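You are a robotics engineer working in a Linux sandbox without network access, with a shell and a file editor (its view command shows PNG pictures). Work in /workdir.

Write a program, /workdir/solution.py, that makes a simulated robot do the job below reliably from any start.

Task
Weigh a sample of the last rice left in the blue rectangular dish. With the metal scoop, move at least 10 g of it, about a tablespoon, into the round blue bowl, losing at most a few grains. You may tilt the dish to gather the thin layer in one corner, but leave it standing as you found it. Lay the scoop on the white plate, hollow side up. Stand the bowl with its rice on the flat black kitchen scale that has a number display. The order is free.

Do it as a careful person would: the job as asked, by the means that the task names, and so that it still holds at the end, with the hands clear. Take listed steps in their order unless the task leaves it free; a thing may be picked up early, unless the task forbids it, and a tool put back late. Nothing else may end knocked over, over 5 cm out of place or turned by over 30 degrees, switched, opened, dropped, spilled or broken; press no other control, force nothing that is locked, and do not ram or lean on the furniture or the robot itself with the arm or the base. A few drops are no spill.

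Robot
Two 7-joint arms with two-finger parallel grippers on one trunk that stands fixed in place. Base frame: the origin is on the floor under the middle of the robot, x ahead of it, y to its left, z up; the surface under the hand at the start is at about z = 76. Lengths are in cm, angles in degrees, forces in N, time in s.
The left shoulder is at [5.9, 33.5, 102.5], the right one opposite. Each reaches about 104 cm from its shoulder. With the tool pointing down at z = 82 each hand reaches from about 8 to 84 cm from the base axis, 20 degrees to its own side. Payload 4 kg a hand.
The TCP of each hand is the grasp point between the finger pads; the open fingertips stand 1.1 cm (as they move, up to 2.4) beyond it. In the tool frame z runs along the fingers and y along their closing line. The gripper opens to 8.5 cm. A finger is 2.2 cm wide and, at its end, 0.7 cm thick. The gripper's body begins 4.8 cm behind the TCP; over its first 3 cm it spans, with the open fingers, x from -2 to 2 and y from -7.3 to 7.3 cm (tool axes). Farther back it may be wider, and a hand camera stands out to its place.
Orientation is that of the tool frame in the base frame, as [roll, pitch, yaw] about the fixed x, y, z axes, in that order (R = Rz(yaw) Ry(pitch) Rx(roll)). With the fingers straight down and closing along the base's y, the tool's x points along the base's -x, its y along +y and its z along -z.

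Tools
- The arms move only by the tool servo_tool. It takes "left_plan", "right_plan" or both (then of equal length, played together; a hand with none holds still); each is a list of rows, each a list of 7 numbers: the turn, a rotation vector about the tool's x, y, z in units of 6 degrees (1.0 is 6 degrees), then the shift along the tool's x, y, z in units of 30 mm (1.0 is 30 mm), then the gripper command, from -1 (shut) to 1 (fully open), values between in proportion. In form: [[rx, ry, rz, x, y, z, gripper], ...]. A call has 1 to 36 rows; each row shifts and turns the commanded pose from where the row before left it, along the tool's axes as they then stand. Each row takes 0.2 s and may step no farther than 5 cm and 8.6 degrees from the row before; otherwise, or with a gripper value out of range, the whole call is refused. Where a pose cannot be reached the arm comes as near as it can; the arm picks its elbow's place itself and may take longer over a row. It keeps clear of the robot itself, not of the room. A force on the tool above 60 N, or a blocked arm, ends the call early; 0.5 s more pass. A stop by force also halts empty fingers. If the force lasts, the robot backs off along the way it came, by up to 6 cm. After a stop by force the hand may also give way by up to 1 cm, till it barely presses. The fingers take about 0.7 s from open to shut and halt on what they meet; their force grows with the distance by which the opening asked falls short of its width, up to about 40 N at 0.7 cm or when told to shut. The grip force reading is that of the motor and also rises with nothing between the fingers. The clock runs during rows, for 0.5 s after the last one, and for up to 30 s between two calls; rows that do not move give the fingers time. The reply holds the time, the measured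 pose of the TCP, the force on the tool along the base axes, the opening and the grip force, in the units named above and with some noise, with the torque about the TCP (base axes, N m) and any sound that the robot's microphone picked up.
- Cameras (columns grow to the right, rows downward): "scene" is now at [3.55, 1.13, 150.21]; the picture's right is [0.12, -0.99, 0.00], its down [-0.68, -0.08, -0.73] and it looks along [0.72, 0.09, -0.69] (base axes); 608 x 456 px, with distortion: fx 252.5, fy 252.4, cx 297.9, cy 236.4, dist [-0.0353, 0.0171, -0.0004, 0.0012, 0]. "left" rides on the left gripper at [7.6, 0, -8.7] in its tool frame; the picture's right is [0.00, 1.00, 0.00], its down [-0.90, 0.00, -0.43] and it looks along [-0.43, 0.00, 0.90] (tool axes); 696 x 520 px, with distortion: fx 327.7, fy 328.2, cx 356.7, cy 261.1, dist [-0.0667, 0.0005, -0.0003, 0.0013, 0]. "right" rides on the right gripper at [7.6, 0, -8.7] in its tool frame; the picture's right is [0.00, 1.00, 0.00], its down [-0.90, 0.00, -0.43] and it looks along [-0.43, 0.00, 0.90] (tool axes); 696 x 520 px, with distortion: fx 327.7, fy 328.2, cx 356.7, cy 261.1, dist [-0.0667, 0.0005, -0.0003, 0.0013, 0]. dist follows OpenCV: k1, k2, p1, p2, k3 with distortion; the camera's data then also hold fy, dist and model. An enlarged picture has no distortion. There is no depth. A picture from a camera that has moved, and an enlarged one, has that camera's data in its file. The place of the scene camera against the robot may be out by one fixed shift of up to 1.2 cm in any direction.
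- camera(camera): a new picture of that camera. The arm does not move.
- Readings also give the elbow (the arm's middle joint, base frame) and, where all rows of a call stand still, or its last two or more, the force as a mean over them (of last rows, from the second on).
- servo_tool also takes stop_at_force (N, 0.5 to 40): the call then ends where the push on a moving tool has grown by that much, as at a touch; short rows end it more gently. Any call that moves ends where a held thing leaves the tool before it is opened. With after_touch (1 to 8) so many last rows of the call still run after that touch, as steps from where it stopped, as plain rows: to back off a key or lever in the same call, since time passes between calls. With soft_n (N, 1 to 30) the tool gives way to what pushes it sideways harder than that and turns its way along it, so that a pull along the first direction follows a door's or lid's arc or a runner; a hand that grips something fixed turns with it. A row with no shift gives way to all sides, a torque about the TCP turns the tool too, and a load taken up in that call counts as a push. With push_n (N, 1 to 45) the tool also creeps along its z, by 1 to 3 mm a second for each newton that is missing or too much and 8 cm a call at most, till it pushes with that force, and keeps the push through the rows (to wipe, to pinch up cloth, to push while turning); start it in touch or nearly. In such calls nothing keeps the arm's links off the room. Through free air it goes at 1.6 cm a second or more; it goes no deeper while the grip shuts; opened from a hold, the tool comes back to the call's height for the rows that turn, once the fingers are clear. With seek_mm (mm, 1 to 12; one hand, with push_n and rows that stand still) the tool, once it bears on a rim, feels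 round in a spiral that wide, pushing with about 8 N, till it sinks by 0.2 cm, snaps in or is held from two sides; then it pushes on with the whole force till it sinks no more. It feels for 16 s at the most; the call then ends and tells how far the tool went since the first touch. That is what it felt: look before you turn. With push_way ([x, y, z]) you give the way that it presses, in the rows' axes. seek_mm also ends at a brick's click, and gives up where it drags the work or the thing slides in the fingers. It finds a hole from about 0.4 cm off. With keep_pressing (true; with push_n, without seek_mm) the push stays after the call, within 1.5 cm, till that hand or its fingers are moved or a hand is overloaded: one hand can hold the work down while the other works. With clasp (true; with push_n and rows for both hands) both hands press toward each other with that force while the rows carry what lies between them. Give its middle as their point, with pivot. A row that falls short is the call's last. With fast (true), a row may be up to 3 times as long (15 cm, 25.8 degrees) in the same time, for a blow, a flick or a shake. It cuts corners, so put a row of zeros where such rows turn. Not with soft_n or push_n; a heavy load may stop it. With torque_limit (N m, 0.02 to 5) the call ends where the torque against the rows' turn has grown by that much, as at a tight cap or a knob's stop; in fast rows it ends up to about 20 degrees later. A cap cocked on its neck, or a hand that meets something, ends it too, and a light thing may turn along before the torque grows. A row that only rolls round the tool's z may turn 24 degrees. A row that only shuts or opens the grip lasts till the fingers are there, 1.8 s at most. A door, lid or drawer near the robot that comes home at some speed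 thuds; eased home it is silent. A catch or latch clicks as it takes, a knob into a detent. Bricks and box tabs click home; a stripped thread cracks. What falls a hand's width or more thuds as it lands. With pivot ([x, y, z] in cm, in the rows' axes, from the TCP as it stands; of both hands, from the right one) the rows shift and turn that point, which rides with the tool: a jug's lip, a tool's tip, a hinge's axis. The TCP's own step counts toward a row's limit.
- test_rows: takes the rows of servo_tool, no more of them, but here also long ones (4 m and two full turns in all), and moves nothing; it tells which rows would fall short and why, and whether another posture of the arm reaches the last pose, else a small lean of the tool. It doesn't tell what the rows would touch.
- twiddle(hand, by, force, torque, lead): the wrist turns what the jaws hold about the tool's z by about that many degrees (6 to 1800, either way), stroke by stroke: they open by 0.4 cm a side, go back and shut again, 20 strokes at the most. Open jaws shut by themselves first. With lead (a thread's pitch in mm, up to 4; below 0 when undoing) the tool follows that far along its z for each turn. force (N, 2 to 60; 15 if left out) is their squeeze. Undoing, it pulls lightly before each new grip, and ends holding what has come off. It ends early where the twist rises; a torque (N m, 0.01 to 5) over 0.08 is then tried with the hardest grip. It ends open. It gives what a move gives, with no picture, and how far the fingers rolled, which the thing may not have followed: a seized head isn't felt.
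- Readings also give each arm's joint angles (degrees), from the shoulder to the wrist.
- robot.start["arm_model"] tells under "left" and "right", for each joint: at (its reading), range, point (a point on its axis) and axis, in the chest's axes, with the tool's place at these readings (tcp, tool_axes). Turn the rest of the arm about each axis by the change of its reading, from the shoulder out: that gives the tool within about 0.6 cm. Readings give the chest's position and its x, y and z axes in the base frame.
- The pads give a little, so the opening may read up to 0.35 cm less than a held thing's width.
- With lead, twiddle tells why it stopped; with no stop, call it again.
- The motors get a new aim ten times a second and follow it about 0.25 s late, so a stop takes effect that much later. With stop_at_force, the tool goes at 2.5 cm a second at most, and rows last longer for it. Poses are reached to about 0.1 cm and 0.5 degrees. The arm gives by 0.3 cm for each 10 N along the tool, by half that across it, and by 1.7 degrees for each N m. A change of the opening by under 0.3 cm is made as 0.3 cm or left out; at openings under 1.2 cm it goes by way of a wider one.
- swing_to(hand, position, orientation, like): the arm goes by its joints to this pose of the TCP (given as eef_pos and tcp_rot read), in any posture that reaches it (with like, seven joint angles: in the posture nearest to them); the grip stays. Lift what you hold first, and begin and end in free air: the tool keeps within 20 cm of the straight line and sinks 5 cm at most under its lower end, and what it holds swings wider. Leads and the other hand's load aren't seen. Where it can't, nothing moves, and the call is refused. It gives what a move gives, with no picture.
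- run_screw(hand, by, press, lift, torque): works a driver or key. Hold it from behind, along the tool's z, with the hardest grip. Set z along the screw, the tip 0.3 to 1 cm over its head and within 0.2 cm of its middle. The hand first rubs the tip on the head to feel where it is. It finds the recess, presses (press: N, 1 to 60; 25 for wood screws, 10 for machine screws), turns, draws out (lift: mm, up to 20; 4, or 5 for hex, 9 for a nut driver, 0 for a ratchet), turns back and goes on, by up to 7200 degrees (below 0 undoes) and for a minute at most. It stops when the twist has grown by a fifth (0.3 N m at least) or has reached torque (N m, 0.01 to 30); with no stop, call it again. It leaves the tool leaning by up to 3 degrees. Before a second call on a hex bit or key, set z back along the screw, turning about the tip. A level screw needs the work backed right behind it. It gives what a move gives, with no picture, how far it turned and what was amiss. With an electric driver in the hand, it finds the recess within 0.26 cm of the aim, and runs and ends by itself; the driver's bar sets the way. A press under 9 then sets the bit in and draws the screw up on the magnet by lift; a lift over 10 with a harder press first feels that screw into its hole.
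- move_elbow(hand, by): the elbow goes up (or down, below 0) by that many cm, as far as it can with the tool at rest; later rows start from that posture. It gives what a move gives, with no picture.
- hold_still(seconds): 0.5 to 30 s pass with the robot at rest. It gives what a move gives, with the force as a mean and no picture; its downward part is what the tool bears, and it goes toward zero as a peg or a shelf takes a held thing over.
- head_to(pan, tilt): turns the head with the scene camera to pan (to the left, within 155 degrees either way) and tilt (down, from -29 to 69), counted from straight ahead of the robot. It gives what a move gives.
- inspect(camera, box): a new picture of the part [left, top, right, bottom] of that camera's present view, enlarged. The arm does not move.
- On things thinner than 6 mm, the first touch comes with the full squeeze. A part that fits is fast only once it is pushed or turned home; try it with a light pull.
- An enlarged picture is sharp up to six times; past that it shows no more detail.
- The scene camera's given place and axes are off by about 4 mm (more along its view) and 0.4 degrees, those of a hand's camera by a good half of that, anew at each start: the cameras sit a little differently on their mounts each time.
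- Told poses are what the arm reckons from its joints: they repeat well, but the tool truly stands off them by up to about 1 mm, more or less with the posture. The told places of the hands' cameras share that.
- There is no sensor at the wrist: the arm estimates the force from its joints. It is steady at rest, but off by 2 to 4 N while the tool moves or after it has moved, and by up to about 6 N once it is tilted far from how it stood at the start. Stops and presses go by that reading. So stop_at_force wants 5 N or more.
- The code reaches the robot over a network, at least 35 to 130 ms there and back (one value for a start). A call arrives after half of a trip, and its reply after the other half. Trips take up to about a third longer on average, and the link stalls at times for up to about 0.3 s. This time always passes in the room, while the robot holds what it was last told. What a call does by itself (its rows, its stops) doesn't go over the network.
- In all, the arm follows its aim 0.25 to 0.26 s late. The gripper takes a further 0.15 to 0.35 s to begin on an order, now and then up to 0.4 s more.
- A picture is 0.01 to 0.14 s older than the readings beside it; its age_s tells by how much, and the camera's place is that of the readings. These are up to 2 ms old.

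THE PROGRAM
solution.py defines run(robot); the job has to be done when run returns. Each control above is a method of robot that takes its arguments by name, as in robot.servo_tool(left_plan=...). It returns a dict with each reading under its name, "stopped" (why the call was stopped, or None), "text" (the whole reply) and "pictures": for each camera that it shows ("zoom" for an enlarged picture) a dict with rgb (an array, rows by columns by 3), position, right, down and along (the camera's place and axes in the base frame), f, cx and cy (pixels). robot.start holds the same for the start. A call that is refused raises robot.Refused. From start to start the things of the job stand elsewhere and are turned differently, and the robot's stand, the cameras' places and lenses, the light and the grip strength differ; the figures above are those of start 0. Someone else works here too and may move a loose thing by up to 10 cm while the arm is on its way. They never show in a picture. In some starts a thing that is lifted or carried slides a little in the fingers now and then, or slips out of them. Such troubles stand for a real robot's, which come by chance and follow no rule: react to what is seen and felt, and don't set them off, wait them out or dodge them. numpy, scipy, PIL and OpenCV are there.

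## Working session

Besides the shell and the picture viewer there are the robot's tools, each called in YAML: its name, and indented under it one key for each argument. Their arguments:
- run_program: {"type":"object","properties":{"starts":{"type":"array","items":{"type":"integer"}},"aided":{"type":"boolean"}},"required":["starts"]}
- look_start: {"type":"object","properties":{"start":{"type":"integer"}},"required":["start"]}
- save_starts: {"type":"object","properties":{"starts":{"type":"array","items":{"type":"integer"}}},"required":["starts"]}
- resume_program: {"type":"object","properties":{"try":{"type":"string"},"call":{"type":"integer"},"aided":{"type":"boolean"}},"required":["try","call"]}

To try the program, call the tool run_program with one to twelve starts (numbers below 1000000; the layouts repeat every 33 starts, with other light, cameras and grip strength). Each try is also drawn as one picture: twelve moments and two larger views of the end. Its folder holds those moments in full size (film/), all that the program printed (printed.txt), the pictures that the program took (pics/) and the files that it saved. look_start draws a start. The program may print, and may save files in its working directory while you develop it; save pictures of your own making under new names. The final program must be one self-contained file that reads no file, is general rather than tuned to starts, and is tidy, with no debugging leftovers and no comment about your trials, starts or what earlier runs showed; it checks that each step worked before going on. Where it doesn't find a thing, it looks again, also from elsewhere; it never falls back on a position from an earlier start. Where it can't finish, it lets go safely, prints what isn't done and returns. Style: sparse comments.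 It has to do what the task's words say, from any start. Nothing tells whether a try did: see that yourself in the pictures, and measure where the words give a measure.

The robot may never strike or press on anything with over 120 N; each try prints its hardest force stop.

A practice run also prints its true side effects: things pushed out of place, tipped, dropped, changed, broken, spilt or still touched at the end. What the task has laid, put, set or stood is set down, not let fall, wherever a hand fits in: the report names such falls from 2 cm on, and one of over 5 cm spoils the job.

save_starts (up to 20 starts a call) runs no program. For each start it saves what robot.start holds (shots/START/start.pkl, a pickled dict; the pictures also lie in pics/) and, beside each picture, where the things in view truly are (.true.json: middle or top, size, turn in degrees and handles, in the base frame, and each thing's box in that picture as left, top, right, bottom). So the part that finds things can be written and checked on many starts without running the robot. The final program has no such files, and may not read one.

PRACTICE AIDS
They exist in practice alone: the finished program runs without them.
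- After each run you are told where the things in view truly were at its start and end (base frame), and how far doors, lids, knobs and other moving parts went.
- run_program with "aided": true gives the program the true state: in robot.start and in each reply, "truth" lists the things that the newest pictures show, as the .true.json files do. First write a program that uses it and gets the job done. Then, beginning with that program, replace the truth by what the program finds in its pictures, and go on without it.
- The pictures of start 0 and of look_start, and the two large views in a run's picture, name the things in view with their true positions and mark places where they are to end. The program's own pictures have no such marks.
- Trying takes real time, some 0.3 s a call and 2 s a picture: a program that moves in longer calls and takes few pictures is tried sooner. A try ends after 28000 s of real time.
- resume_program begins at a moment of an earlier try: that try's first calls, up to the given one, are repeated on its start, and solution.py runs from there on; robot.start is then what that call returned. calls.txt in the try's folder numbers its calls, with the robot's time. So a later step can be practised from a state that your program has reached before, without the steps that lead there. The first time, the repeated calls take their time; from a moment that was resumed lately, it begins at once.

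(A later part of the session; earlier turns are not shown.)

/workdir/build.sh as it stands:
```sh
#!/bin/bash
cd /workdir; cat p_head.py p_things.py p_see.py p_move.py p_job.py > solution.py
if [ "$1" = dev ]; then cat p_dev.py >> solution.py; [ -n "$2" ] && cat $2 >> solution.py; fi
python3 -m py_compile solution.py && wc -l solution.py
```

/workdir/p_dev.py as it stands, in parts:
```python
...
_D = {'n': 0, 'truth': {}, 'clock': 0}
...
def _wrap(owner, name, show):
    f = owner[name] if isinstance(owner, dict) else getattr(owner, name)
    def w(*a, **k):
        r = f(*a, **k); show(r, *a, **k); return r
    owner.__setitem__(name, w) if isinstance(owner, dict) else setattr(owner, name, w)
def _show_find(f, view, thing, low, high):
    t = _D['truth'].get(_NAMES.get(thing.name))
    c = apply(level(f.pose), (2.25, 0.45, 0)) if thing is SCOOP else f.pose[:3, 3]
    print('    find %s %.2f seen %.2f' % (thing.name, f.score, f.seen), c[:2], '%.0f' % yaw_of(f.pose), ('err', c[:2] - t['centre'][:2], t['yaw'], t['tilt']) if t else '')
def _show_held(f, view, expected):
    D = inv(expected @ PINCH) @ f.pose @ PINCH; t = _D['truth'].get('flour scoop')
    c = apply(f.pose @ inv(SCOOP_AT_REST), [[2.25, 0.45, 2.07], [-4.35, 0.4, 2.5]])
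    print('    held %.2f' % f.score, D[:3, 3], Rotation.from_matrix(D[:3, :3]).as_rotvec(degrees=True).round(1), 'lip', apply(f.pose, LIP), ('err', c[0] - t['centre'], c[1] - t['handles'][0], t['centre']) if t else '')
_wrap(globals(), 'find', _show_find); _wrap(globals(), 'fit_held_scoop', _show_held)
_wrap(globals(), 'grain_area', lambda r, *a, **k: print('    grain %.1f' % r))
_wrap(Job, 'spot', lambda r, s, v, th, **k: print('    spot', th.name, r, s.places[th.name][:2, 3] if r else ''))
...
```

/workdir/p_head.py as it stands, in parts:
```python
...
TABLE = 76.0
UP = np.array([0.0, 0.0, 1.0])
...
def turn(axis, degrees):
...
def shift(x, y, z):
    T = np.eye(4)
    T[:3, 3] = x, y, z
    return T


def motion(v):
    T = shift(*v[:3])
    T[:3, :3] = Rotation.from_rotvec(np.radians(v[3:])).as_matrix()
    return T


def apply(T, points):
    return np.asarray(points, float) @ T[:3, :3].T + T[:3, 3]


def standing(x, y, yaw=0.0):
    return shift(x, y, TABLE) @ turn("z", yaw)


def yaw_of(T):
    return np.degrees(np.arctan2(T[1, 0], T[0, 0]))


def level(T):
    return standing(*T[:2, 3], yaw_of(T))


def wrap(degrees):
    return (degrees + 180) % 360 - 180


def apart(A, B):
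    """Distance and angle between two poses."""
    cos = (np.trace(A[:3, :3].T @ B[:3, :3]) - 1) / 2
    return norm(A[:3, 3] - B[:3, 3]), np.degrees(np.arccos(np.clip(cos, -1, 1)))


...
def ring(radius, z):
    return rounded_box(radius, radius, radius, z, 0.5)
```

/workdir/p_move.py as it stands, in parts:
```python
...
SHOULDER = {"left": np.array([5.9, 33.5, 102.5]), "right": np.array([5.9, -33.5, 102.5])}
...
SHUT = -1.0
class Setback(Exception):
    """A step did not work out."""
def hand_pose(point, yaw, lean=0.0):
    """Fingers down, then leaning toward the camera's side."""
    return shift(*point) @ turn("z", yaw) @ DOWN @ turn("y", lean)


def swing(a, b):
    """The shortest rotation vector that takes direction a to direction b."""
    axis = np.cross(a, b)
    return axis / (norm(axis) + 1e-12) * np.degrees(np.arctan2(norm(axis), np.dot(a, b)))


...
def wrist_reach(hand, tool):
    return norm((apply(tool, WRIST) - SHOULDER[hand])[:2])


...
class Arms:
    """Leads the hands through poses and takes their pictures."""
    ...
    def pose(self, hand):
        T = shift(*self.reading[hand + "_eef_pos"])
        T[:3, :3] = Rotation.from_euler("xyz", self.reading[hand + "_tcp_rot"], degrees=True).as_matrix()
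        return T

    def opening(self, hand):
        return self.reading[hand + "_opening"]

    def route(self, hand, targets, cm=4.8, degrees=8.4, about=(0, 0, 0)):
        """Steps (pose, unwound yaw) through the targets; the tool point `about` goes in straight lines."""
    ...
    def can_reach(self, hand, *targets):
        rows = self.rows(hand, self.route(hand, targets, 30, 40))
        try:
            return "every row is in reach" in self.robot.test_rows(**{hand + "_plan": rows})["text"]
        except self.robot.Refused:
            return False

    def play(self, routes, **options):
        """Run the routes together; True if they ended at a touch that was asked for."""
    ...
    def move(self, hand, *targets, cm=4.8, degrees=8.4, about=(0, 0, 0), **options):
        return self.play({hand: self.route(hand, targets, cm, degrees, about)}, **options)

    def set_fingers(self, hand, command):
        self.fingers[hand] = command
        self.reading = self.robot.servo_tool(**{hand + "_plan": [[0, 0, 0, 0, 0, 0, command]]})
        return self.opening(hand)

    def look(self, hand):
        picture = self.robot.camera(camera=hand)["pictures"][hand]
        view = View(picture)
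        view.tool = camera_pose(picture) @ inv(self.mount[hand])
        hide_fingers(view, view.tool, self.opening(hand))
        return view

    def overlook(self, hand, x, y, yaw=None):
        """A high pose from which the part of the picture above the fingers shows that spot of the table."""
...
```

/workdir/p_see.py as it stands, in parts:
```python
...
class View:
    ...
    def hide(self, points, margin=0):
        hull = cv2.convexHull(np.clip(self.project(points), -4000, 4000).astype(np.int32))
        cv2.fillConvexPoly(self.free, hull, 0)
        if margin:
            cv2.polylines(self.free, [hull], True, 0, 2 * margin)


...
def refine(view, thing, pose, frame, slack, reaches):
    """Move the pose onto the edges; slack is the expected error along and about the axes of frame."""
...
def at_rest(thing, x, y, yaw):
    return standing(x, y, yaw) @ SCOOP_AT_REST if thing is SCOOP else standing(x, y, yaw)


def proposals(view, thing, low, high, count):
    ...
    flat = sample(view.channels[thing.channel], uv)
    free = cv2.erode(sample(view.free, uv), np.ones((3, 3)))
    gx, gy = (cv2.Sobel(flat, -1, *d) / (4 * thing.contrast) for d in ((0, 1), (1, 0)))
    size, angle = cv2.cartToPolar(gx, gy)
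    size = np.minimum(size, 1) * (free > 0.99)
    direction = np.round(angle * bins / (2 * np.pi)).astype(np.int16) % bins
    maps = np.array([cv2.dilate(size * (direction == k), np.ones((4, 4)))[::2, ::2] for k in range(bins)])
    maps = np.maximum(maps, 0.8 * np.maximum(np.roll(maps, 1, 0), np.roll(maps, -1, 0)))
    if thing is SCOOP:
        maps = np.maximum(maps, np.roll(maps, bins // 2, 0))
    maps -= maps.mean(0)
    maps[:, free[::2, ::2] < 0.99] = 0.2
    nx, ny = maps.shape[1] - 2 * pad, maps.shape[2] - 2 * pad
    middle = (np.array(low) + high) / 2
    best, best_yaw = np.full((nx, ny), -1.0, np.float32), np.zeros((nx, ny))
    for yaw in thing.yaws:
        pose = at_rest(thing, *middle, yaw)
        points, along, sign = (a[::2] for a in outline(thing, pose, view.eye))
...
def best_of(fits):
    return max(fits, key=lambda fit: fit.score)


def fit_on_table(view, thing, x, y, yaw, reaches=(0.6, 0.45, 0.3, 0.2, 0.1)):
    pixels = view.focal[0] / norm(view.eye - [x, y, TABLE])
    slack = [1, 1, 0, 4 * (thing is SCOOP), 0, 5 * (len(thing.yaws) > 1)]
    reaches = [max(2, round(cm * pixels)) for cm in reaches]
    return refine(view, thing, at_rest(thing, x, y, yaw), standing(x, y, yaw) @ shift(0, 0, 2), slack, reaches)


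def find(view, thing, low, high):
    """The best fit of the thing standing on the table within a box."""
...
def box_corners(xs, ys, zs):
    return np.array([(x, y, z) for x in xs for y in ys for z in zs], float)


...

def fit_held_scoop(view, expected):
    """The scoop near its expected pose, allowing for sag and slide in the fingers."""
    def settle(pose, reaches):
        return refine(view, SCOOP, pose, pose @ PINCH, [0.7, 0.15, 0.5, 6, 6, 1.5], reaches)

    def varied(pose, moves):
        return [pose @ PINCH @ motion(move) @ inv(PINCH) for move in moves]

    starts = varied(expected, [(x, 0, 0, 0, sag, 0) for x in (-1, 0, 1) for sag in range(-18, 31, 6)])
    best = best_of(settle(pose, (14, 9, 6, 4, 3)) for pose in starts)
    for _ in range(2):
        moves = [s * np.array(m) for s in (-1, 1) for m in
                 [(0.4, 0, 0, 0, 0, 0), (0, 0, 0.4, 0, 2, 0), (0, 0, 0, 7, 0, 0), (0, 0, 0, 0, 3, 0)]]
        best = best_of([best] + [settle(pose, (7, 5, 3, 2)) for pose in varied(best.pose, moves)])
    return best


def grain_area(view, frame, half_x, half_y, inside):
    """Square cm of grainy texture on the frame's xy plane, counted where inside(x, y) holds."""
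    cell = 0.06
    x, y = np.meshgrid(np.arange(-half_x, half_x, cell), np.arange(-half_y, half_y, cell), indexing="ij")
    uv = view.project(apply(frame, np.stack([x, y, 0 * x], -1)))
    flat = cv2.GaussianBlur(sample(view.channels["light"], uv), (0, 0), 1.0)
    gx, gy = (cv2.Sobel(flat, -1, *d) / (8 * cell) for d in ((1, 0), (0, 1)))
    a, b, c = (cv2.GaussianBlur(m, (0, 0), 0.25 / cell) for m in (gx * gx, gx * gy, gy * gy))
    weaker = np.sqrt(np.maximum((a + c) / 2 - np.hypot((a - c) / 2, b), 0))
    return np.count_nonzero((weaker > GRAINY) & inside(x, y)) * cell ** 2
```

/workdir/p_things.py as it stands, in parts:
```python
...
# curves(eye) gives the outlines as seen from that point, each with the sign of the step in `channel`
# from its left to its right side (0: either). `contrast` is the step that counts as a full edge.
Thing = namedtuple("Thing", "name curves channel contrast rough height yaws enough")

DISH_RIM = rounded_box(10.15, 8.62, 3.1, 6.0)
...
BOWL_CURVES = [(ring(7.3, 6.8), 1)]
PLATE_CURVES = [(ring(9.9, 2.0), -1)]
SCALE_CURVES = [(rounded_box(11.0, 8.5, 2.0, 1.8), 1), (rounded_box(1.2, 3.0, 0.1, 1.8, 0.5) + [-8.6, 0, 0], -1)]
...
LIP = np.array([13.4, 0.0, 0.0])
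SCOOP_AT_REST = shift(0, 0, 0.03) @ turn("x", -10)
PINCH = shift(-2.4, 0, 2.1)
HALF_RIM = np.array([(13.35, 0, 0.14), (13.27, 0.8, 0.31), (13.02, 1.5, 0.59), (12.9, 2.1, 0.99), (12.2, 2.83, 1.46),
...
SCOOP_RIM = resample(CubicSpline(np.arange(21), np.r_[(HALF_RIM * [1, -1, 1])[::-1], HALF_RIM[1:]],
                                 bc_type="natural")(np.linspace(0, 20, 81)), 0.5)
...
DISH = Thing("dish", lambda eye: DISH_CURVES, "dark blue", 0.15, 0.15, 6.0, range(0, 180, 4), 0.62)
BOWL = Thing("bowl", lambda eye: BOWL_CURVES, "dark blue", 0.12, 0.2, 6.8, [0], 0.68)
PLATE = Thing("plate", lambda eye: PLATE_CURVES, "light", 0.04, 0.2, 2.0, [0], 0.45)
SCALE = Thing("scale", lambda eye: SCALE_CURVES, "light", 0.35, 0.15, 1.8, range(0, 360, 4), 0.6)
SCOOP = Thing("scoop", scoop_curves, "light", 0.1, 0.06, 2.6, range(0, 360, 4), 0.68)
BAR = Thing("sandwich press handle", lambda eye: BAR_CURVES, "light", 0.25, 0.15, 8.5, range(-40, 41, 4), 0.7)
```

View /workdir/v/a.png

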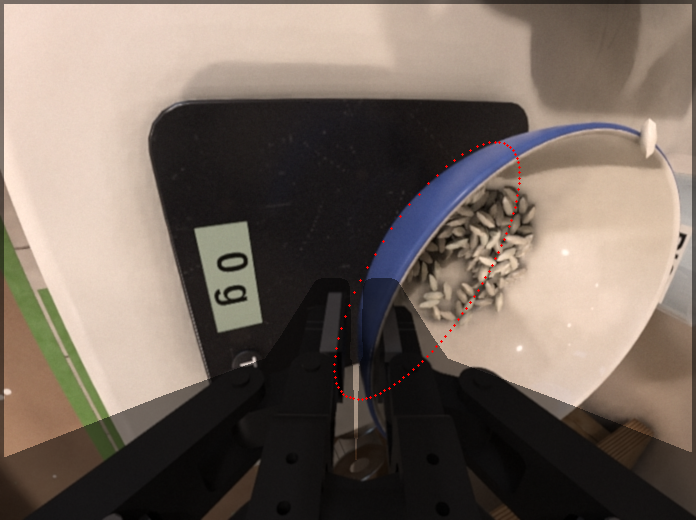

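```bash
cd /workdir && python3 - <<'E'
s=open('p_things.py').read()
s=s.replace('''# from its left to its right side (0: either). `contrast` is the step that counts as a full edge.
Thing = namedtuple("Thing", "name curves channel contrast rough height yaws enough")
''','''# from its left to its right side (0: either). `contrast` is the step that counts as a full edge, `rough`
# the outline's error, `rest` the thing's pose on the table and `slack` how far that may be off.
Thing = namedtuple("Thing", "name curves channel contrast rough height yaws enough slack rest",
                   defaults=[(1, 1, 0, 0, 0, 5), np.eye(4)])
''')
s=s.replace('''0.2, 6.8, [0], 0.68)''','''0.2, 6.8, [0], 0.68, (1, 1, 0, 0, 0, 0))''')
s=s.replace('''0.2, 2.0, [0], 0.45)''','''0.2, 2.0, [0], 0.45, (1, 1, 0, 0, 0, 0))''')
s=s.replace('''SCOOP = Thing("scoop", scoop_curves, "light", 0.1, 0.06, 2.6, range(0, 360, 4), 0.68)
''','''SCOOP = Thing("scoop", scoop_curves, "light", 0.1, 0.06, 2.6, range(0, 360, 4), 0.68, (1, 1, 0, 4, 0, 5),
              shift(0, 0, 0.03) @ turn("x", -10))
''')
s=s.replace('''SCOOP_AT_REST = shift(0, 0, 0.03) @ turn("x", -10)
''','')
s=s.rstrip('\n')+'''

# How the bowl and the scoop may lie when they do not rest on the bare table.
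ASKEW = {
    BOWL.name: [BOWL._replace(height=6.8 + z, rest=shift(0, 0, z), slack=(1, 1, 0.7, 8, 8, 0)) for z in (0.6, 1.8)],
    SCOOP.name: [SCOOP._replace(height=2.6 + z, rest=shift(0, 0, z) @ turn("y", pitch), slack=(1, 1, 1, 15, 6, 5))
                 for z, pitch in ((0.4, 0), (4.2, 13), (7, 26), (1.8, -20), (5.5, 0))]}


'''
open('p_things.py','w').write(s)

s=open('p_see.py').read()
s=s.replace('''    return standing(x, y, yaw) @ SCOOP_AT_REST if thing is SCOOP else standing(x, y, yaw)''','''    return standing(x, y, yaw) @ thing.rest''')
s=s.replace('''    if thing is SCOOP:
        maps =''','''    if thing.name == SCOOP.name:
        maps =''')
s=s.replace('''    slack = [1, 1, 0, 4 * (thing is SCOOP), 0, 5 * (len(thing.yaws) > 1)]
''','')
s=s.replace('''    return refine(view, thing, at_rest(thing, x, y, yaw), standing(x, y, yaw) @ shift(0, 0, 2), slack, reaches)''',
'''    pivot = standing(x, y, yaw) @ shift(0, 0, 2 + thing.rest[2, 3])
    return refine(view, thing, at_rest(thing, x, y, yaw), pivot, thing.slack, reaches)''')
s=s.replace('''    if thing is SCOOP:
        # its''','''    if thing.name == SCOOP.name:
        # its''')
old=s[s.index("def fit_held_scoop"):s.index("def grain_area")]
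new='''def varied(pose, pivot, moves):
    return [pose @ pivot @ motion(move) @ inv(pivot) for move in moves]


def fit_held_scoop(view, expected):
    """The scoop near its expected pose, allowing for sag, twist and slide in the fingers."""
    def settle(pose, moves, reaches):
        return [refine(view, SCOOP, start, start @ PINCH, [0.7, 0.15, 0.5, 6, 6, 1.5], reaches)
                for start in varied(pose, PINCH, moves)]

    likely = [(x, 0, 0, 0, sag, 0) for x in (-1, 0, 1) for sag in range(-18, 31, 6)]
    unlikely = [(x, 0, z, twist, sag, 0) for x, z in ((-1.5, 0), (1.5, 0), (0, -1), (0, 0)) for twist in (-35, 0, 35)
                for sag in range(-21, 57, 7)]
    nudges = [sign * np.array(move) for sign in (-1, 1) for move in
              [(0.4, 0, 0, 0, 0, 0), (0, 0, 0.4, 0, 2, 0), (0, 0, 0, 7, 0, 0), (0, 0, 0, 0, 3, 0)]]
    fits = []
    for moves in (likely, unlikely):
        best = best_of(settle(expected, moves, (14, 9, 6, 4, 3)))
        for _ in range(2):
            best = best_of([best] + settle(best.pose, nudges, (7, 5, 3, 2)))
        fits.append(best)
        if best.score > 0.7:
            break
    return best_of(fits)


def fit_held_bowl(view, expected):
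    moves = [(0, 0, z, roll, sag, 0) for z in (0, -0.8) for roll in (-12, 0, 12) for sag in range(-4, 29, 6)]
    return best_of(refine(view, BOWL, start, start @ RIM, [0.3, 0.7, 0.7, 5, 6, 0], (30, 20, 12, 8, 5, 3))
                   for start in varied(expected, RIM, moves))


'''
s=s.replace(old,new)
open('p_see.py','w').write(s)
s=open('p_things.py').read()
s=s.replace('''PLATE_CURVES =''','''RIM = shift(-7.1, 0, 5.7)
PLATE_CURVES =''')
open('p_things.py','w').write(s)
d=open('p_dev.py').read()
d=d.replace('SCOOP_AT_REST','SCOOP.rest').replace("if thing is SCOOP else","if thing.name == 'scoop' else")
d=d.replace("_wrap(globals(), 'grain_area'","_wrap(globals(), 'fit_held_bowl', lambda f, v, e: print('    heldbowl %.2f' % f.score, apply(f.pose, (0, 0, 3.4)), np.degrees(f.pose[:2, 2]), _D['truth'].get('cereal bowl')))\n_wrap(globals(), 'grain_area'")
open('p_dev.py','w').write(d)
E
cat > p_job.py <<'E'
# ---------------------------------------------------------------- the job

AJAR = 0.15
CLEAR = 12.5
PLATE_FLOOR = 0.8
PAN = np.array([1.8, 0.0, 1.8])
PARKED = hand_pose((44, -52, 104), -50)
SCOOP_SHAPE = np.vstack([box_corners((0, 4.5, 9, 13.4), (-3.8, 3.8), [0]), box_corners(np.linspace(-8.7, 13.4, 9), [0], [2])])
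HAND_SHAPE = np.vstack([box_corners((-1.1, 1.1), (-3.3, 3.3), (2.1, 0)), box_corners((-1.9, 1.9), (-4.6, 4.6), [-3]),
                        box_corners((-2, 2), (-6.6, 6.6), (-5.5, -8)), box_corners((-4, 4), (-3, 3), (-12, -16))])
FINGERTIPS = box_corners((-1.1, 1.1), (-1.8, 1.8), [2.3])

# One stroke: the lip's place along the dish, its height over the table, and the scoop's pitch.
STROKE = [(-3, 3, 42), (-2.5, 0.5, 42), (0, 0.5, 34), (3, 0.5, 27), (6, 0.5, 20), (8.4, 0.5, 16), (8.2, 1.2, 14),
          (8.2, 3, 10), (8.2, 5, 8)]
LANES = (-0.5, -2.8, -1.5)

# Square cm of visible rice: worth a trip to the bowl, carried in all, and in the bowl for well over 10 g.
SOME_RICE, ENOUGH_CARRIED, ENOUGH_IN_BOWL = 4.0, 14.0, 22.0


def lip_at(frame, x, y, z, pitch):
    return frame @ shift(x, y, z) @ turn("y", pitch) @ shift(*-LIP)


def rolled(frame, z, angle, slope=50):
    """The scoop with its lip at height z, rolled about a sloping axis through the lip."""
    return frame @ shift(0, 0, z) @ turn("y", slope) @ turn("x", -angle) @ turn("y", -27.6) @ shift(*-LIP)


def gap_to_box(frame, half, points):
    return norm(np.maximum(np.abs(apply(inv(frame), points)[..., :2]) - half, 0), axis=-1).min()


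def outline_block(thing, pose):
    rim = np.vstack([curve for curve, _ in thing.curves(None)])
    return apply(pose, np.vstack([rim, rim * [0.6, 0.6, 0]]))


def lies_flat(scoop):
    return scoop[2, 3] < TABLE + 0.7 and abs(scoop[2, 0]) < 0.09


class Job:
    def __init__(self, robot):
        self.robot = robot
        self.arms = Arms(robot)
        self.places = {}
        self.grip = None            # the scoop's pose in the left hand
        self.first_grip = None
        self.camera_error = np.eye(4)
        self.hold = None            # the bowl's pose in the right hand
        self.strokes = 0
        self.load = 0.0
        self.carried = 0.0

    # ---- finding things

    def spot(self, view, thing, anywhere=False):
        """Update the thing's place from a view; False if it does not show there."""
        known = self.places.get(thing.name)
        free = view.free.copy()
        for other in {PLATE.name: (DISH, BOWL, SCALE), BOWL.name: (DISH,), SCALE.name: (DISH, BOWL)}.get(thing.name, ()):
            if other.name in self.places:
                view.hide(outline_block(other, self.places[other.name]), 2 * (thing is not BOWL))
        if anywhere or known is None:
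            box = (44, view.eye[1] - 48), (88, view.eye[1] + 48)
        else:
            box = known[:2, 3] - 12, known[:2, 3] + 12
        fit, enough = find(view, thing, *box), thing.enough
        if known is not None:
            same = fit_on_table(view, thing, *known[:2, 3], yaw_of(known))
            if same.score > fit.score - 0.05 and same.seen > 0.3 and apart(same.pose, known)[0] < 1.2:
                fit, enough = same, enough * min(1, 0.45 + same.seen)
            if thing.name in ASKEW and (fit.score < enough or known[2, 3] > TABLE + 0.5):
                askew = best_of(find(view, way, known[:2, 3] - 14, known[:2, 3] + 14) for way in ASKEW[thing.name])
                if askew.score > max(fit.score + 0.05, thing.enough + 0.03):
                    fit = askew
        view.free = free
        if fit.score >= enough:
            self.places[thing.name] = fit.pose
        return fit.score >= enough

    def search(self, hand, thing):
        """Look for the thing from above, from several places."""
        known = self.places.get(thing.name)
        x, y = (62, SHOULDER[hand][1]) if known is None else known[:2, 3]
        for dx, dy in ((0, 0), (0, 16), (0, -16), (9, 0), (-7, 0)):
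            self.rise(hand)
            self.arms.move(hand, self.arms.overlook(hand, x + dx, y + dy))
            view = self.look_past_scoop() if hand == "left" and self.grip is not None else self.arms.look(hand)
            if self.spot(view, thing, anywhere=True):
                return
        raise Setback(f"the {thing.name} was not found")

    def rise(self, hand, height=TABLE + 24):
        tool = self.arms.pose(hand)
        if tool[2, 3] < height - 1:
            self.arms.move(hand, shift(0, 0, height - tool[2, 3]) @ tool)

    def survey(self):
        arms = self.arms
        arms.play({hand: arms.route(hand, [arms.overlook(hand, 62, y)]) for hand, y in (("left", 32), ("right", -22))})
        views = {hand: arms.look(hand) for hand in SHOULDER}
        for hand, thing in (("left", DISH), ("right", SCALE), ("right", BOWL), ("left", SCOOP), ("left", PLATE)):
            if not self.spot(views[hand], thing) and not (thing is DISH and self.spot(views["right"], thing)):
                self.search(hand, thing)
        self.spot(views["right"], BAR)

    # ---- taking the scoop

    def gap(self, points):
        """How far the points stay from the dish and the plate, sideways, where they are not above them."""
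        gaps = [20.0]
        low = points[points[:, 2] < TABLE + 6.8]
        if len(low):
            gaps += [gap_to_box(self.places[DISH.name], half, low) for half in ((10.6, 9), (13, 5))]
        low = points[points[:, 2] < TABLE + 2.6]
        if len(low):
            gaps.append(norm(low[:, :2] - self.places[PLATE.name][:2, 3], axis=1).min() - 10)
        return min(gaps)

    def working_grasp(self, scoop):
        """The hand's pose on the handle, slanting from behind, or None where the arm cannot get there."""
        for lean in range(52, 43, -1):
            tool = hand_pose((scoop @ PINCH)[:3, 3], yaw_of(scoop) + 180, lean) @ shift(0, 0, -0.8)
            if wrist_reach("left", tool) > 25.3:
                usable = lies_flat(scoop) and -100 < yaw_of(scoop) < 70 and wrist_reach("left", tool) < 66
                return tool if usable and self.gap(apply(tool, HAND_SHAPE)) > 0.3 else None
        return None

    def close_on_scoop(self, grasp_for):
        """Come down on the handle and shut; False if the scoop turned out to lie elsewhere."""
        arms = self.arms
        before = self.places[SCOOP.name]
        tool = grasp_for(before)
        arms.fingers["left"] = AJAR
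        arms.play({"left": arms.route("left", [shift(0.5, 0, 14) @ tool, shift(0, 0, 5) @ tool]),
                   "right": arms.route("right", [PARKED])})
        if not self.spot(arms.look("left"), SCOOP):
            self.search("left", SCOOP)
            return False
        scoop = self.places[SCOOP.name]
        if norm(apply(scoop, PINCH[:3, 3]) - apply(before, PINCH[:3, 3])) > 2 or apart(level(scoop), level(before))[1] > 12:
            self.rise("left", tool[2, 3] + 14)
            return False
        better = grasp_for(scoop)
        tool = level(scoop) @ inv(level(before)) @ tool if better is None else better
        if arms.move("left", shift(0, 0, 2.8) @ tool, tool, cm=2, stop_at_force=10):
            arms.move("left", shift(0, 0, 0.3) @ arms.pose("left"))
        if not 1.1 < arms.set_fingers("left", SHUT) < 2.7:
            raise Setback("the fingers missed the scoop's handle")
        self.grip = self.first_grip = inv(arms.pose("left")) @ scoop
        self.load = 0.0
        return True

    def take_scoop(self):
        for _ in range(6):
            if self.working_grasp(self.places[SCOOP.name]) is None:
                self.turn_scoop_round()
            elif self.close_on_scoop(self.working_grasp):
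                self.learn_camera_error()
                tool = self.arms.pose("left")
                self.arms.move("left", shift(1, 0, 3) @ tool, shift(4, 0, 13) @ tool, cm=3)
                return
        raise Setback("the scoop could not be taken")

    def learn_camera_error(self):
        """The scoop still lies on the table, so any height or pitch seen in it is the camera's error."""
        self.camera_error = np.eye(4)
        self.look_past_scoop()
        tool = self.arms.pose("left")
        seen = tool @ self.grip
        levelling = motion([*seen[:2, 3], TABLE + SCOOP.rest[2, 3], *swing(seen[:3, 0], seen[:3, 0] * [1, 1, 0])])
        true = levelling @ shift(*-seen[:3, 3]) @ seen
        cm, degrees = apart(seen, true)
        if cm < 0.6 and degrees < 3:
            self.camera_error = inv(tool) @ true @ inv(seen) @ tool
        self.grip = self.first_grip = self.camera_error @ self.grip

    def free_places(self):
        """Places between the dish and the plate where the scoop could lie ready for the working grasp, best first."""
        dish = self.places[DISH.name]
        middle = apply(self.places[SCOOP.name], (2.3, 0, 0))
        rated = []
        for yaw in range(-60, 21, 20):
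            options = []
            for x in dish[0, 3] + np.arange(-3, 6, 2):
                for y in dish[1, 3] + np.arange(17, 45, 1.5):
                    place = standing(x, y, yaw) @ shift(-2.3, 0, 0) @ SCOOP.rest
                    gap = self.gap(apply(place, SCOOP_SHAPE))
                    tool = self.working_grasp(place) if gap > 1 else None
                    if tool is not None:
                        gap = min(gap, self.gap(apply(tool, HAND_SHAPE)), 4)
                        options.append((0.1 * np.hypot(x - middle[0], y - middle[1]) + 0.01 * abs(yaw + 20) - 2 * gap
                                        + max(0, 31 - wrist_reach("left", tool)), place))
            rated += sorted(options, key=lambda option: option[0])[:1]
        return [place for _, place in sorted(rated, key=lambda option: option[0])]

    def turn_scoop_round(self):
        """Take the scoop from straight above and lay it down again with its handle toward the arm."""
        def from_above(scoop):
            return hand_pose(apply(scoop, (-1.9, 0, 2.05)) + 0.7 * UP, yaw_of(scoop) + side)

        now = self.places[SCOOP.name]
        lift = shift(0, 0, 9)
        for place in self.free_places():
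            for side in (180, 0):
                if self.arms.can_reach("left", lift @ from_above(now), from_above(now), lift @ from_above(place),
                                       from_above(place)):
                    if self.close_on_scoop(from_above):
                        self.first_grip = inv(from_above(place)) @ place
                        self.arms.move("left", lift @ self.arms.pose("left"), cm=2.5)
                        self.look_past_scoop()
                        self.lay_scoop_at(place)
                    return
        raise Setback("there is no room to turn the scoop round")

    # ---- putting the scoop down

    def laying_pose(self, place):
        """The hand's pose that lays the scoop there; much sag or twist is left to the table to take out."""
        pinch = (self.grip @ PINCH)[:3, 3]
        usual = place @ inv(self.first_grip)
        slip = Rotation.from_matrix((self.first_grip @ inv(self.grip))[:3, :3]).as_rotvec(degrees=True)
        tool = usual @ motion([0, 0, 0, *slip * min(1, 10 / (norm(slip) + 1e-9))])
        tool[:3, 3] += (place @ PINCH)[:3, 3] - apply(tool, pinch)
        return shift(0, 0, max(0.05, place[2, 3] + 0.2 - apply(tool, FINGERTIPS)[:, 2].min())) @ tool

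    def lay_scoop_at(self, place):
        self.arms.move("left", shift(0, 0, 9) @ self.laying_pose(place), degrees=7)
        self.look_past_scoop()
        self.put_scoop_down(place)

    def put_scoop_down(self, place):
        arms = self.arms
        tool = self.laying_pose(place)
        arms.move("left", shift(0, 0, 2) @ tool, cm=2)
        arms.move("left", tool, cm=0.5, stop_at_force=12)
        arms.set_fingers("left", AJAR)
        self.grip = None
        self.places[SCOOP.name] = place
        arms.move("left", shift(0, 0, 4) @ tool, shift(0, 0, 12) @ tool, cm=3)
        fit = fit_held_scoop(arms.look("left"), place)
        if fit.score < 0.62 or fit.pose[2, 2] < 0.8:
            raise Setback("the scoop does not lie as it was put down")
        self.places[SCOOP.name] = shift(*fit.pose[:2, 3], place[2, 3]) @ turn("z", yaw_of(fit.pose)) @ SCOOP.rest

    def place_on_plate(self):
        x, y = self.places[PLATE.name][:2, 3]
        options = [standing(x, y, yaw) @ shift(-4.8, 0, PLATE_FLOOR) @ SCOOP.rest for yaw in range(-70, 11, 10)]
        return min(options, key=lambda place: abs(wrist_reach("left", place @ inv(self.first_grip)) - 40))

    def lay_scoop(self):
        if self.grip is None:
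            self.take_scoop()
        self.hover(PLATE, lambda: shift(0, 0, 10) @ self.laying_pose(self.place_on_plate()) @ self.grip)
        self.put_scoop_down(self.place_on_plate())
        self.rise("left")
        self.arms.move("left", self.arms.overlook("left", *self.places[PLATE.name][:2, 3]))
        view = self.arms.look("left")
        scoop = self.places[SCOOP.name]
        view.hide(apply(scoop, SCOOP_SHAPE + [0, 0, 1.5]), 4)
        self.spot(view, PLATE)
        if norm((apply(scoop, (4.8, 0, 0)) - self.places[PLATE.name][:3, 3])[:2]) > 3.5:
            raise Setback("the scoop is not on the plate")

    # ---- scooping and pouring

    def carry(self, *poses, **options):
        self.arms.move("left", *(pose @ inv(self.grip) for pose in poses), about=apply(self.grip, LIP), **options)

    def look_past_scoop(self):
        """Measure how the scoop sits in the fingers, and give the view with the scoop blanked out."""
        if self.arms.opening("left") < 0.9:
            raise Setback("the scoop slipped out of the fingers")
        view = self.arms.look("left")
        fit = fit_held_scoop(view, view.tool @ inv(self.camera_error) @ self.grip)
        if fit.score < 0.6:
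            raise Setback("the scoop is not seen in the fingers")
        self.grip = self.camera_error @ inv(view.tool) @ fit.pose
        view.load = grain_area(view, fit.pose @ shift(11.4, 0, 0.6), 3, 3.5, lambda x, y: (x < 1) & (np.abs(y) < 2.2))
        view.hide(apply(fit.pose, np.vstack([SCOOP_RIM, box_corners((0, 14), (-2.6, 2.6), (0, 2))])), 6)
        view.hide(apply(fit.pose, box_corners((-8.7, 0), (-1.2, 1.2), [2.3])), 6)
        return view

    def wait_over_dish(self):
        self.carry(lip_at(self.dish_frame(), -4, 0, CLEAR, 20), cm=3)

    def hover(self, thing, pose_for, **options):
        """Bring the scoop over the thing until a look from there finds both as they were expected."""
        for _ in range(5):
            self.carry(pose_for(), **options)
            if self.spot(self.look_past_scoop(), thing):
                lip = apply(self.arms.pose("left") @ self.grip, LIP)
                if norm((lip - apply(pose_for(), LIP))[:2]) < 2.5:
                    return
            elif thing is BOWL:
                self.wait_over_dish()
                self.search("right", BOWL)
                self.arms.move("right", PARKED)
            else:
                self.search("left", thing)
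        raise Setback(f"the scoop could not be brought over the {thing.name}")

    def dish_frame(self):
        """On the table under the dish's middle, with x along the dish toward the robot's right."""
        dish = self.places[DISH.name]
        return standing(*dish[:2, 3], -90 + wrap(2 * (yaw_of(dish) + 90)) / 2)

    def dig(self):
        """One stroke along the dish's floor, which gathers the rice against the far end."""
        lane = LANES[self.strokes % len(LANES)]
        self.hover(DISH, lambda: lip_at(self.dish_frame(), 0, lane, CLEAR, 24))
        cm, degrees = apart(self.grip @ PINCH, self.first_grip @ PINCH)
        if cm > 1.8 or degrees > 22:
            for place in self.free_places()[:1]:
                self.lay_scoop_at(place)
                return
        self.strokes += 1
        dish = self.dish_frame()
        path = [lip_at(dish, x, lane, z, pitch) for x, z, pitch in STROKE]
        self.carry(path[0], cm=2.5)
        self.carry(*path[1:], cm=0.8, degrees=3)
        self.carry(lip_at(dish, 7.5, lane, CLEAR, 8), cm=1.5)
        view = self.look_past_scoop()
        self.load = view.load
        self.spot(view, BOWL)

    def pouring_frame(self):
        """On the table under the bowl, clear of the press, with x pointing away from the dish as reach allows."""
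        spot = self.places[BOWL.name][:3, 3] + [0, -1.2, 0]
        if BAR.name in self.places:
            bar = self.places[BAR.name]
            x, y, _ = apply(inv(bar), spot)
            if abs(y) < 15 and x > -5:
                spot = spot + bar[:3, 0] * max(-5 - x, -3.5)
        x, y, _ = spot - self.places[DISH.name][:3, 3] - [-2, 15, 0]
        first = np.clip(np.degrees(np.arctan2(y, x)), -100, -60)
        for yaw in np.arange(first, -45, 4):
            frame = standing(*spot[:2], yaw)
            if wrist_reach("left", rolled(frame, 0, 175) @ inv(self.grip)) < 62:
                break
        return frame

    def pour(self):
        """The rice clings until the scoop is past upright, which the arm reaches by rolling it round its lip."""
        self.hover(BOWL, lambda: lip_at(self.pouring_frame(), 0, 0, CLEAR, 8), cm=2, degrees=4)
        frame = self.pouring_frame()
        self.carry(*(rolled(frame, 6.5 - angle / 90, angle) for angle in range(0, 176, 25)), cm=3)
        self.carry(rolled(frame, 6.5, 175, 40), rolled(frame, 9.5, 175, 18), cm=2, degrees=4)
        remains = self.look_past_scoop().load
        self.carry(rolled(frame, CLEAR, 175))
        if remains > self.load / 2:
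            raise Setback("the rice did not leave the scoop")
        self.carried += self.load
        self.load = 0.0

    def rice_in_bowl(self):
        """Square cm of rice in the bowl, seen by the right hand while the scoop waits over the dish."""
        self.wait_over_dish()
        self.arms.move("right", self.arms.overlook("right", *self.places[BOWL.name][:2, 3]))
        view = self.arms.look("right")
        if not self.spot(view, BOWL):
            self.search("right", BOWL)
            view = self.arms.look("right")
        self.spot(view, SCALE)
        self.spot(view, BAR)
        return grain_area(view, self.places[BOWL.name] @ shift(0, 0, 1.8), 7, 7, lambda x, y: np.hypot(x, y) < 5.2)

    def move_rice(self):
        for _ in range(16):
            if self.grip is None:
                self.take_scoop()
            if self.load < SOME_RICE and self.strokes < 8:
                self.dig()
            if self.load >= SOME_RICE:
                self.pour()
                if self.carried > ENOUGH_CARRIED:
                    if self.rice_in_bowl() > ENOUGH_IN_BOWL:
                        return
                    self.arms.move("right", PARKED)
        raise Setback("too little rice reached the bowl")

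    # ---- the bowl

    def way_out(self):
        """The shortest slide that takes the bowl from under the sandwich press's handle."""
        centre = self.places[BOWL.name][:3, 3]
        if centre[2] > TABLE + 0.5:
            return np.zeros(3)
        if BAR.name not in self.places:
            return np.array([min(0, self.places[DISH.name][0, 3] - 3 - centre[0]), 0, 0])

        def cost(step):
            at = centre + step
            bar = gap_to_box(self.places[BAR.name] @ shift(2.6, 0, 0), (4, 11.5), at) - 7.5
            dish = min(gap_to_box(self.places[DISH.name], half, at) for half in ((10.6, 9), (13, 4.5))) - 7.5
            scale = gap_to_box(self.places[SCALE.name], (11, 8.5), at) - 5.6
            return norm(step) + 10 * (max(0, 1.2 - bar) + max(0, 0.5 - dish) + max(0, 0.5 - scale))

        return min((np.array([x, y, 0]) for x in np.arange(-10, 0.1, 0.5) for y in np.arange(-6, 0.1, 0.5)), key=cost)

    def take_bowl(self):
        arms = self.arms
        grasp = RIM @ turn("y", -17) @ hand_pose((0, 0, 0), -90)
        arms.fingers["right"] = AJAR
        for _ in range(5):
            before = self.places[BOWL.name]
            arms.move("right", before @ grasp @ shift(0, 0, -14), before @ grasp @ shift(0, 0, -6))
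            if not self.spot(arms.look("right"), BOWL):
                self.search("right", BOWL)
            elif apart(before, self.places[BOWL.name])[0] < 1.5:
                break
        else:
            raise Setback("the bowl could not be taken")
        bowl = self.places[BOWL.name]
        arms.move("right", bowl @ grasp @ shift(0, 0, -4), bowl @ grasp, cm=2)
        if not 0.4 < arms.set_fingers("right", SHUT) < 2.4:
            raise Setback("the fingers missed the bowl's rim")
        self.hold = inv(arms.pose("right")) @ bowl
        out = shift(*self.way_out())
        del self.places[BOWL.name]
        self.carry_bowl(shift(0, 0, 0.25) @ out @ bowl, self.bowl_aloft(*(out @ bowl)[:2, 3]), cm=1.2)

    def bowl_aloft(self, x, y):
        """The bowl sags in the fingers, so it is carried with its far side turned up a little."""
        return shift(x, y, TABLE + 4.5) @ RIM @ turn("y", -6) @ inv(RIM)

    def carry_bowl(self, *poses, **options):
        self.arms.move("right", *(pose @ inv(self.hold) for pose in poses), **options)

    def look_past_bowl(self):
        view = self.arms.look("right")
        fit = fit_held_bowl(view, view.tool @ self.hold)
        if self.arms.opening("right") < 0.4 or fit.score < 0.55:
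            raise Setback("the bowl is not seen in the fingers")
        self.hold = inv(view.tool) @ fit.pose
        view.hide(apply(fit.pose, np.vstack([ring(7.5, 6.8), ring(7, 4), ring(4, 0)])), 6)
        return view

    def bring_bowl_over_scale(self):
        for _ in range(5):
            pan = apply(self.places[SCALE.name], PAN)
            x, y = (self.arms.pose("right") @ self.hold)[:2, 3]
            self.carry_bowl(self.bowl_aloft(min(x, pan[0]), pan[1] + np.clip(y - pan[1], -4, 4)),
                            self.bowl_aloft(*pan[:2]), cm=2.5)
            if not self.spot(self.look_past_bowl(), SCALE):
                self.carry_bowl(shift(-3, 0, 12) @ self.bowl_aloft(*pan[:2]), cm=2.5)
                self.spot(self.look_past_bowl(), SCALE, anywhere=True)
            elif norm(apply(self.places[SCALE.name], PAN) - pan) < 1.5:
                return
        raise Setback("the scale was not found under the bowl")

    def put_bowl_down(self, point):
        arms = self.arms
        self.carry_bowl(shift(*point + 1.2 * UP), cm=1.5)
        self.carry_bowl(shift(*point - 0.3 * UP), cm=0.5, stop_at_force=9)
        arms.set_fingers("right", AJAR)
        self.hold = None
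        self.places[BOWL.name] = shift(*point)
        arms.move("right", arms.pose("right") @ shift(0, 0, -7), arms.overlook("right", *point[:2]))

    def weigh(self):
        if self.hold is None:
            self.take_bowl()
        self.bring_bowl_over_scale()
        self.put_bowl_down(apply(self.places[SCALE.name], PAN))
        view = self.arms.look("right")
        if not self.spot(view, BOWL):
            self.search("right", BOWL)
            view = self.arms.look("right")
        self.spot(view, SCALE)
        bowl = self.places[BOWL.name]
        if norm(bowl[:3, 3] - apply(self.places[SCALE.name], PAN)) > 3 or bowl[2, 2] < 0.99:
            raise Setback("the bowl does not stand on the scale")

    # ---- setbacks

    def regroup(self):
        """See what the hands still hold and lift them clear."""
        arms = self.arms
        if self.grip is not None and arms.set_fingers("left", SHUT) < 0.9:
            scoop = arms.pose("left") @ self.grip
            self.places[SCOOP.name] = standing(*scoop[:2, 3], yaw_of(scoop)) @ shift(0, 0, 1)
            self.grip, self.load = None, 0.0
            self.rise("left")
            arms.fingers["left"] = AJAR
            self.search("left", SCOOP)
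        if self.hold is not None and arms.set_fingers("right", SHUT) < 0.4:
            self.places[BOWL.name] = standing(*(arms.pose("right") @ self.hold)[:2, 3]) @ shift(0, 0, 1)
            self.hold = None
            self.rise("right")
            arms.fingers["right"] = AJAR
            self.search("right", BOWL)
        for hand, held in (("left", self.grip), ("right", self.hold)):
            if held is None and arms.fingers[hand] == SHUT:
                arms.set_fingers(hand, AJAR)
            if held is None or hand == "left":
                self.rise(hand)

    def let_go(self):
        """Put down whatever is still held."""
        if self.grip is not None:
            place = (self.free_places() + [self.place_on_plate()])[0]
            self.arms.move("left", shift(0, 0, 10) @ self.laying_pose(place))
            self.put_scoop_down(place)
        if self.hold is not None:
            pan = apply(self.places[SCALE.name], PAN)
            self.carry_bowl(self.bowl_aloft(*pan[:2]), cm=2.5)
            self.put_bowl_down(pan)

    def attempt(self, step, tries=4):
        for _ in range(tries):
            try:
                step()
                return True
            except Setback as setback:
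                print(f"Setback: {setback}.")
            try:
                self.regroup()
            except Setback as setback:
                print(f"Setback: {setback}.")
        return False


def run(robot):
    job = Job(robot)
    if not job.attempt(job.survey, 2):
        print("Not done: any of the job, as not all of its things were found.")
        return
    if not job.attempt(job.move_rice, 5):
        print("Not done: moving 10 g of rice into the bowl.")
    if not job.attempt(job.lay_scoop):
        print("Not done: laying the scoop on the plate.")
    if not job.attempt(job.weigh):
        print("Not done: standing the bowl on the scale.")
    job.attempt(job.let_go, 2)
E
./build.sh; grep -n "def \|^class " tsee.py data.py | head -30; sed -n 1,40p tsee.py; cat data.py
```

```text
1059 solution.py
tsee.py:4:def overlay(view,fits,s=1):
tsee.py:12:def true_pose(th,T):
tsee.py:19:def err(th,f,P):
data.py:2:def shots(ns=range(40)):
data.py:9:def local(pic,c,yaw,z,hx,hy,s):
data.py:13:def grid(im,hx,hy,s,step=2):
from data import shots, tile, save, cv2, np, pickle, load, truth, pose as rpose
import time,sys
exec(''.join(open(f'/workdir/p_{n}.py').read() for n in ('head','things','see')))
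def overlay(view,fits,s=1):
    im=(view.rgb*(0.6+0.4*view.free[...,None])).astype('uint8'); im[...,1]=np.where(view.free<1,np.minimum(im[...,1].astype(int)+40,255),im[...,1])
    im=cv2.resize(im,None,fx=s,fy=s,interpolation=cv2.INTER_CUBIC)
    for th,f in fits:
        for c,_ in th.curves(apply(inv(f.pose),view.eye)):
            uv=(view.project(apply(f.pose,c))+.5)*s-.5
            for p in uv: cv2.circle(im,(int(np.clip(p[0],-99,9999)*16),int(np.clip(p[1],-99,9999)*16)),16,(255,0,0),-1,cv2.LINE_AA,4)
    return im
def true_pose(th,T):
    k={'dish':'oven dish','bowl':'cereal bowl','plate':'side plate','scale':'kitchen scale','scoop':'flour scoop','sandwich press handle':'sandwich press plate'}[th.name]
    if k not in T: return None
    t=T[k]; c=t['centre']
    if th is BAR: return standing(*t['handles'][0][:2])
    if th is SCOOP: return standing(c[0],c[1],t['yaw']+180)@shift(-2.25,-0.45,0)@SCOOP_AT_REST
    return standing(c[0],c[1],t['yaw']+(90 if th is SCALE else 0))
def err(th,f,P):
    if P is None: return np.array([np.nan]*3)
    a=wrap(yaw_of(f.pose)-yaw_of(P)); a=0 if len(th.yaws)==1 else wrap(2*a)/2 if th is DISH else a
    return np.r_[f.pose[:2,3]-P[:2,3],a]
if __name__=='__main__':
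    ims=[]; tt={}
    for n,s,T in shots():
        out='%2d'%n
        for h,things in (('left',(PLATE,SCOOP)),('right',(DISH,BOWL,SCALE,BAR))):
            v=View(s['pictures'][h]); hide_fingers(v,rpose(s,h),8.5); fits=[]
            for th in things:
                t0=time.process_time(); f=find(v,th,(46,0 if h=='left' else -62),(80,75 if h=='left' else 22)); tt[th.name]=time.process_time()-t0; fits.append((th,f))
                e=err(th,f,true_pose(th,T)); out+=' | %s %.2f %.2f %5.1f %5.1f %4.0f%s'%(th.name[:3],f.score,f.seen,*e,'*' if norm(e[:2])>1.2 or abs(e[2])>5 else ' ')
            if n in eval(sys.argv[1]): ims.append(overlay(v,fits))
        print(out)
    print(tt); save('/workdir/v/a.png',tile(ims,3))
from geo import *
def shots(ns=range(40)):
    for n in ns:
        s=pickle.load(open(f'/workdir/shots/{n}/start.pkl','rb')); T={}
        for c in ('scene','left','right'):
            t=json.load(open(f'/workdir/shots/{n}/pics/000_{c}.true.json')); t=t['things'] if isinstance(t,dict) else t
            T.update({x['name']:x for x in t})
        yield n,s,T
def local(pic,c,yaw,z,hx,hy,s):
    X,Y=np.meshgrid(np.arange(-hx,hx,1/s),np.arange(hy,-hy,-1/s)); R=rot('z',yaw)
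    P=np.stack([X,Y,0*X],-1)@R.T+[c[0],c[1],z]; uv=proj(pic,P).astype('f')
    return cv2.remap(pic['rgb'].astype('f'),uv[...,0],uv[...,1],cv2.INTER_CUBIC,borderValue=(np.nan,)*3)
def grid(im,hx,hy,s,step=2):
    for x in range(-int(hx//step)*step,int(hx)+1,step):
        for y in range(-int(hy//step)*step,int(hy)+1,step):
            cv2.circle(im,(int((x+hx)*s),int((hy-y)*s)),1,(255,0,0),-1)
    return im
```

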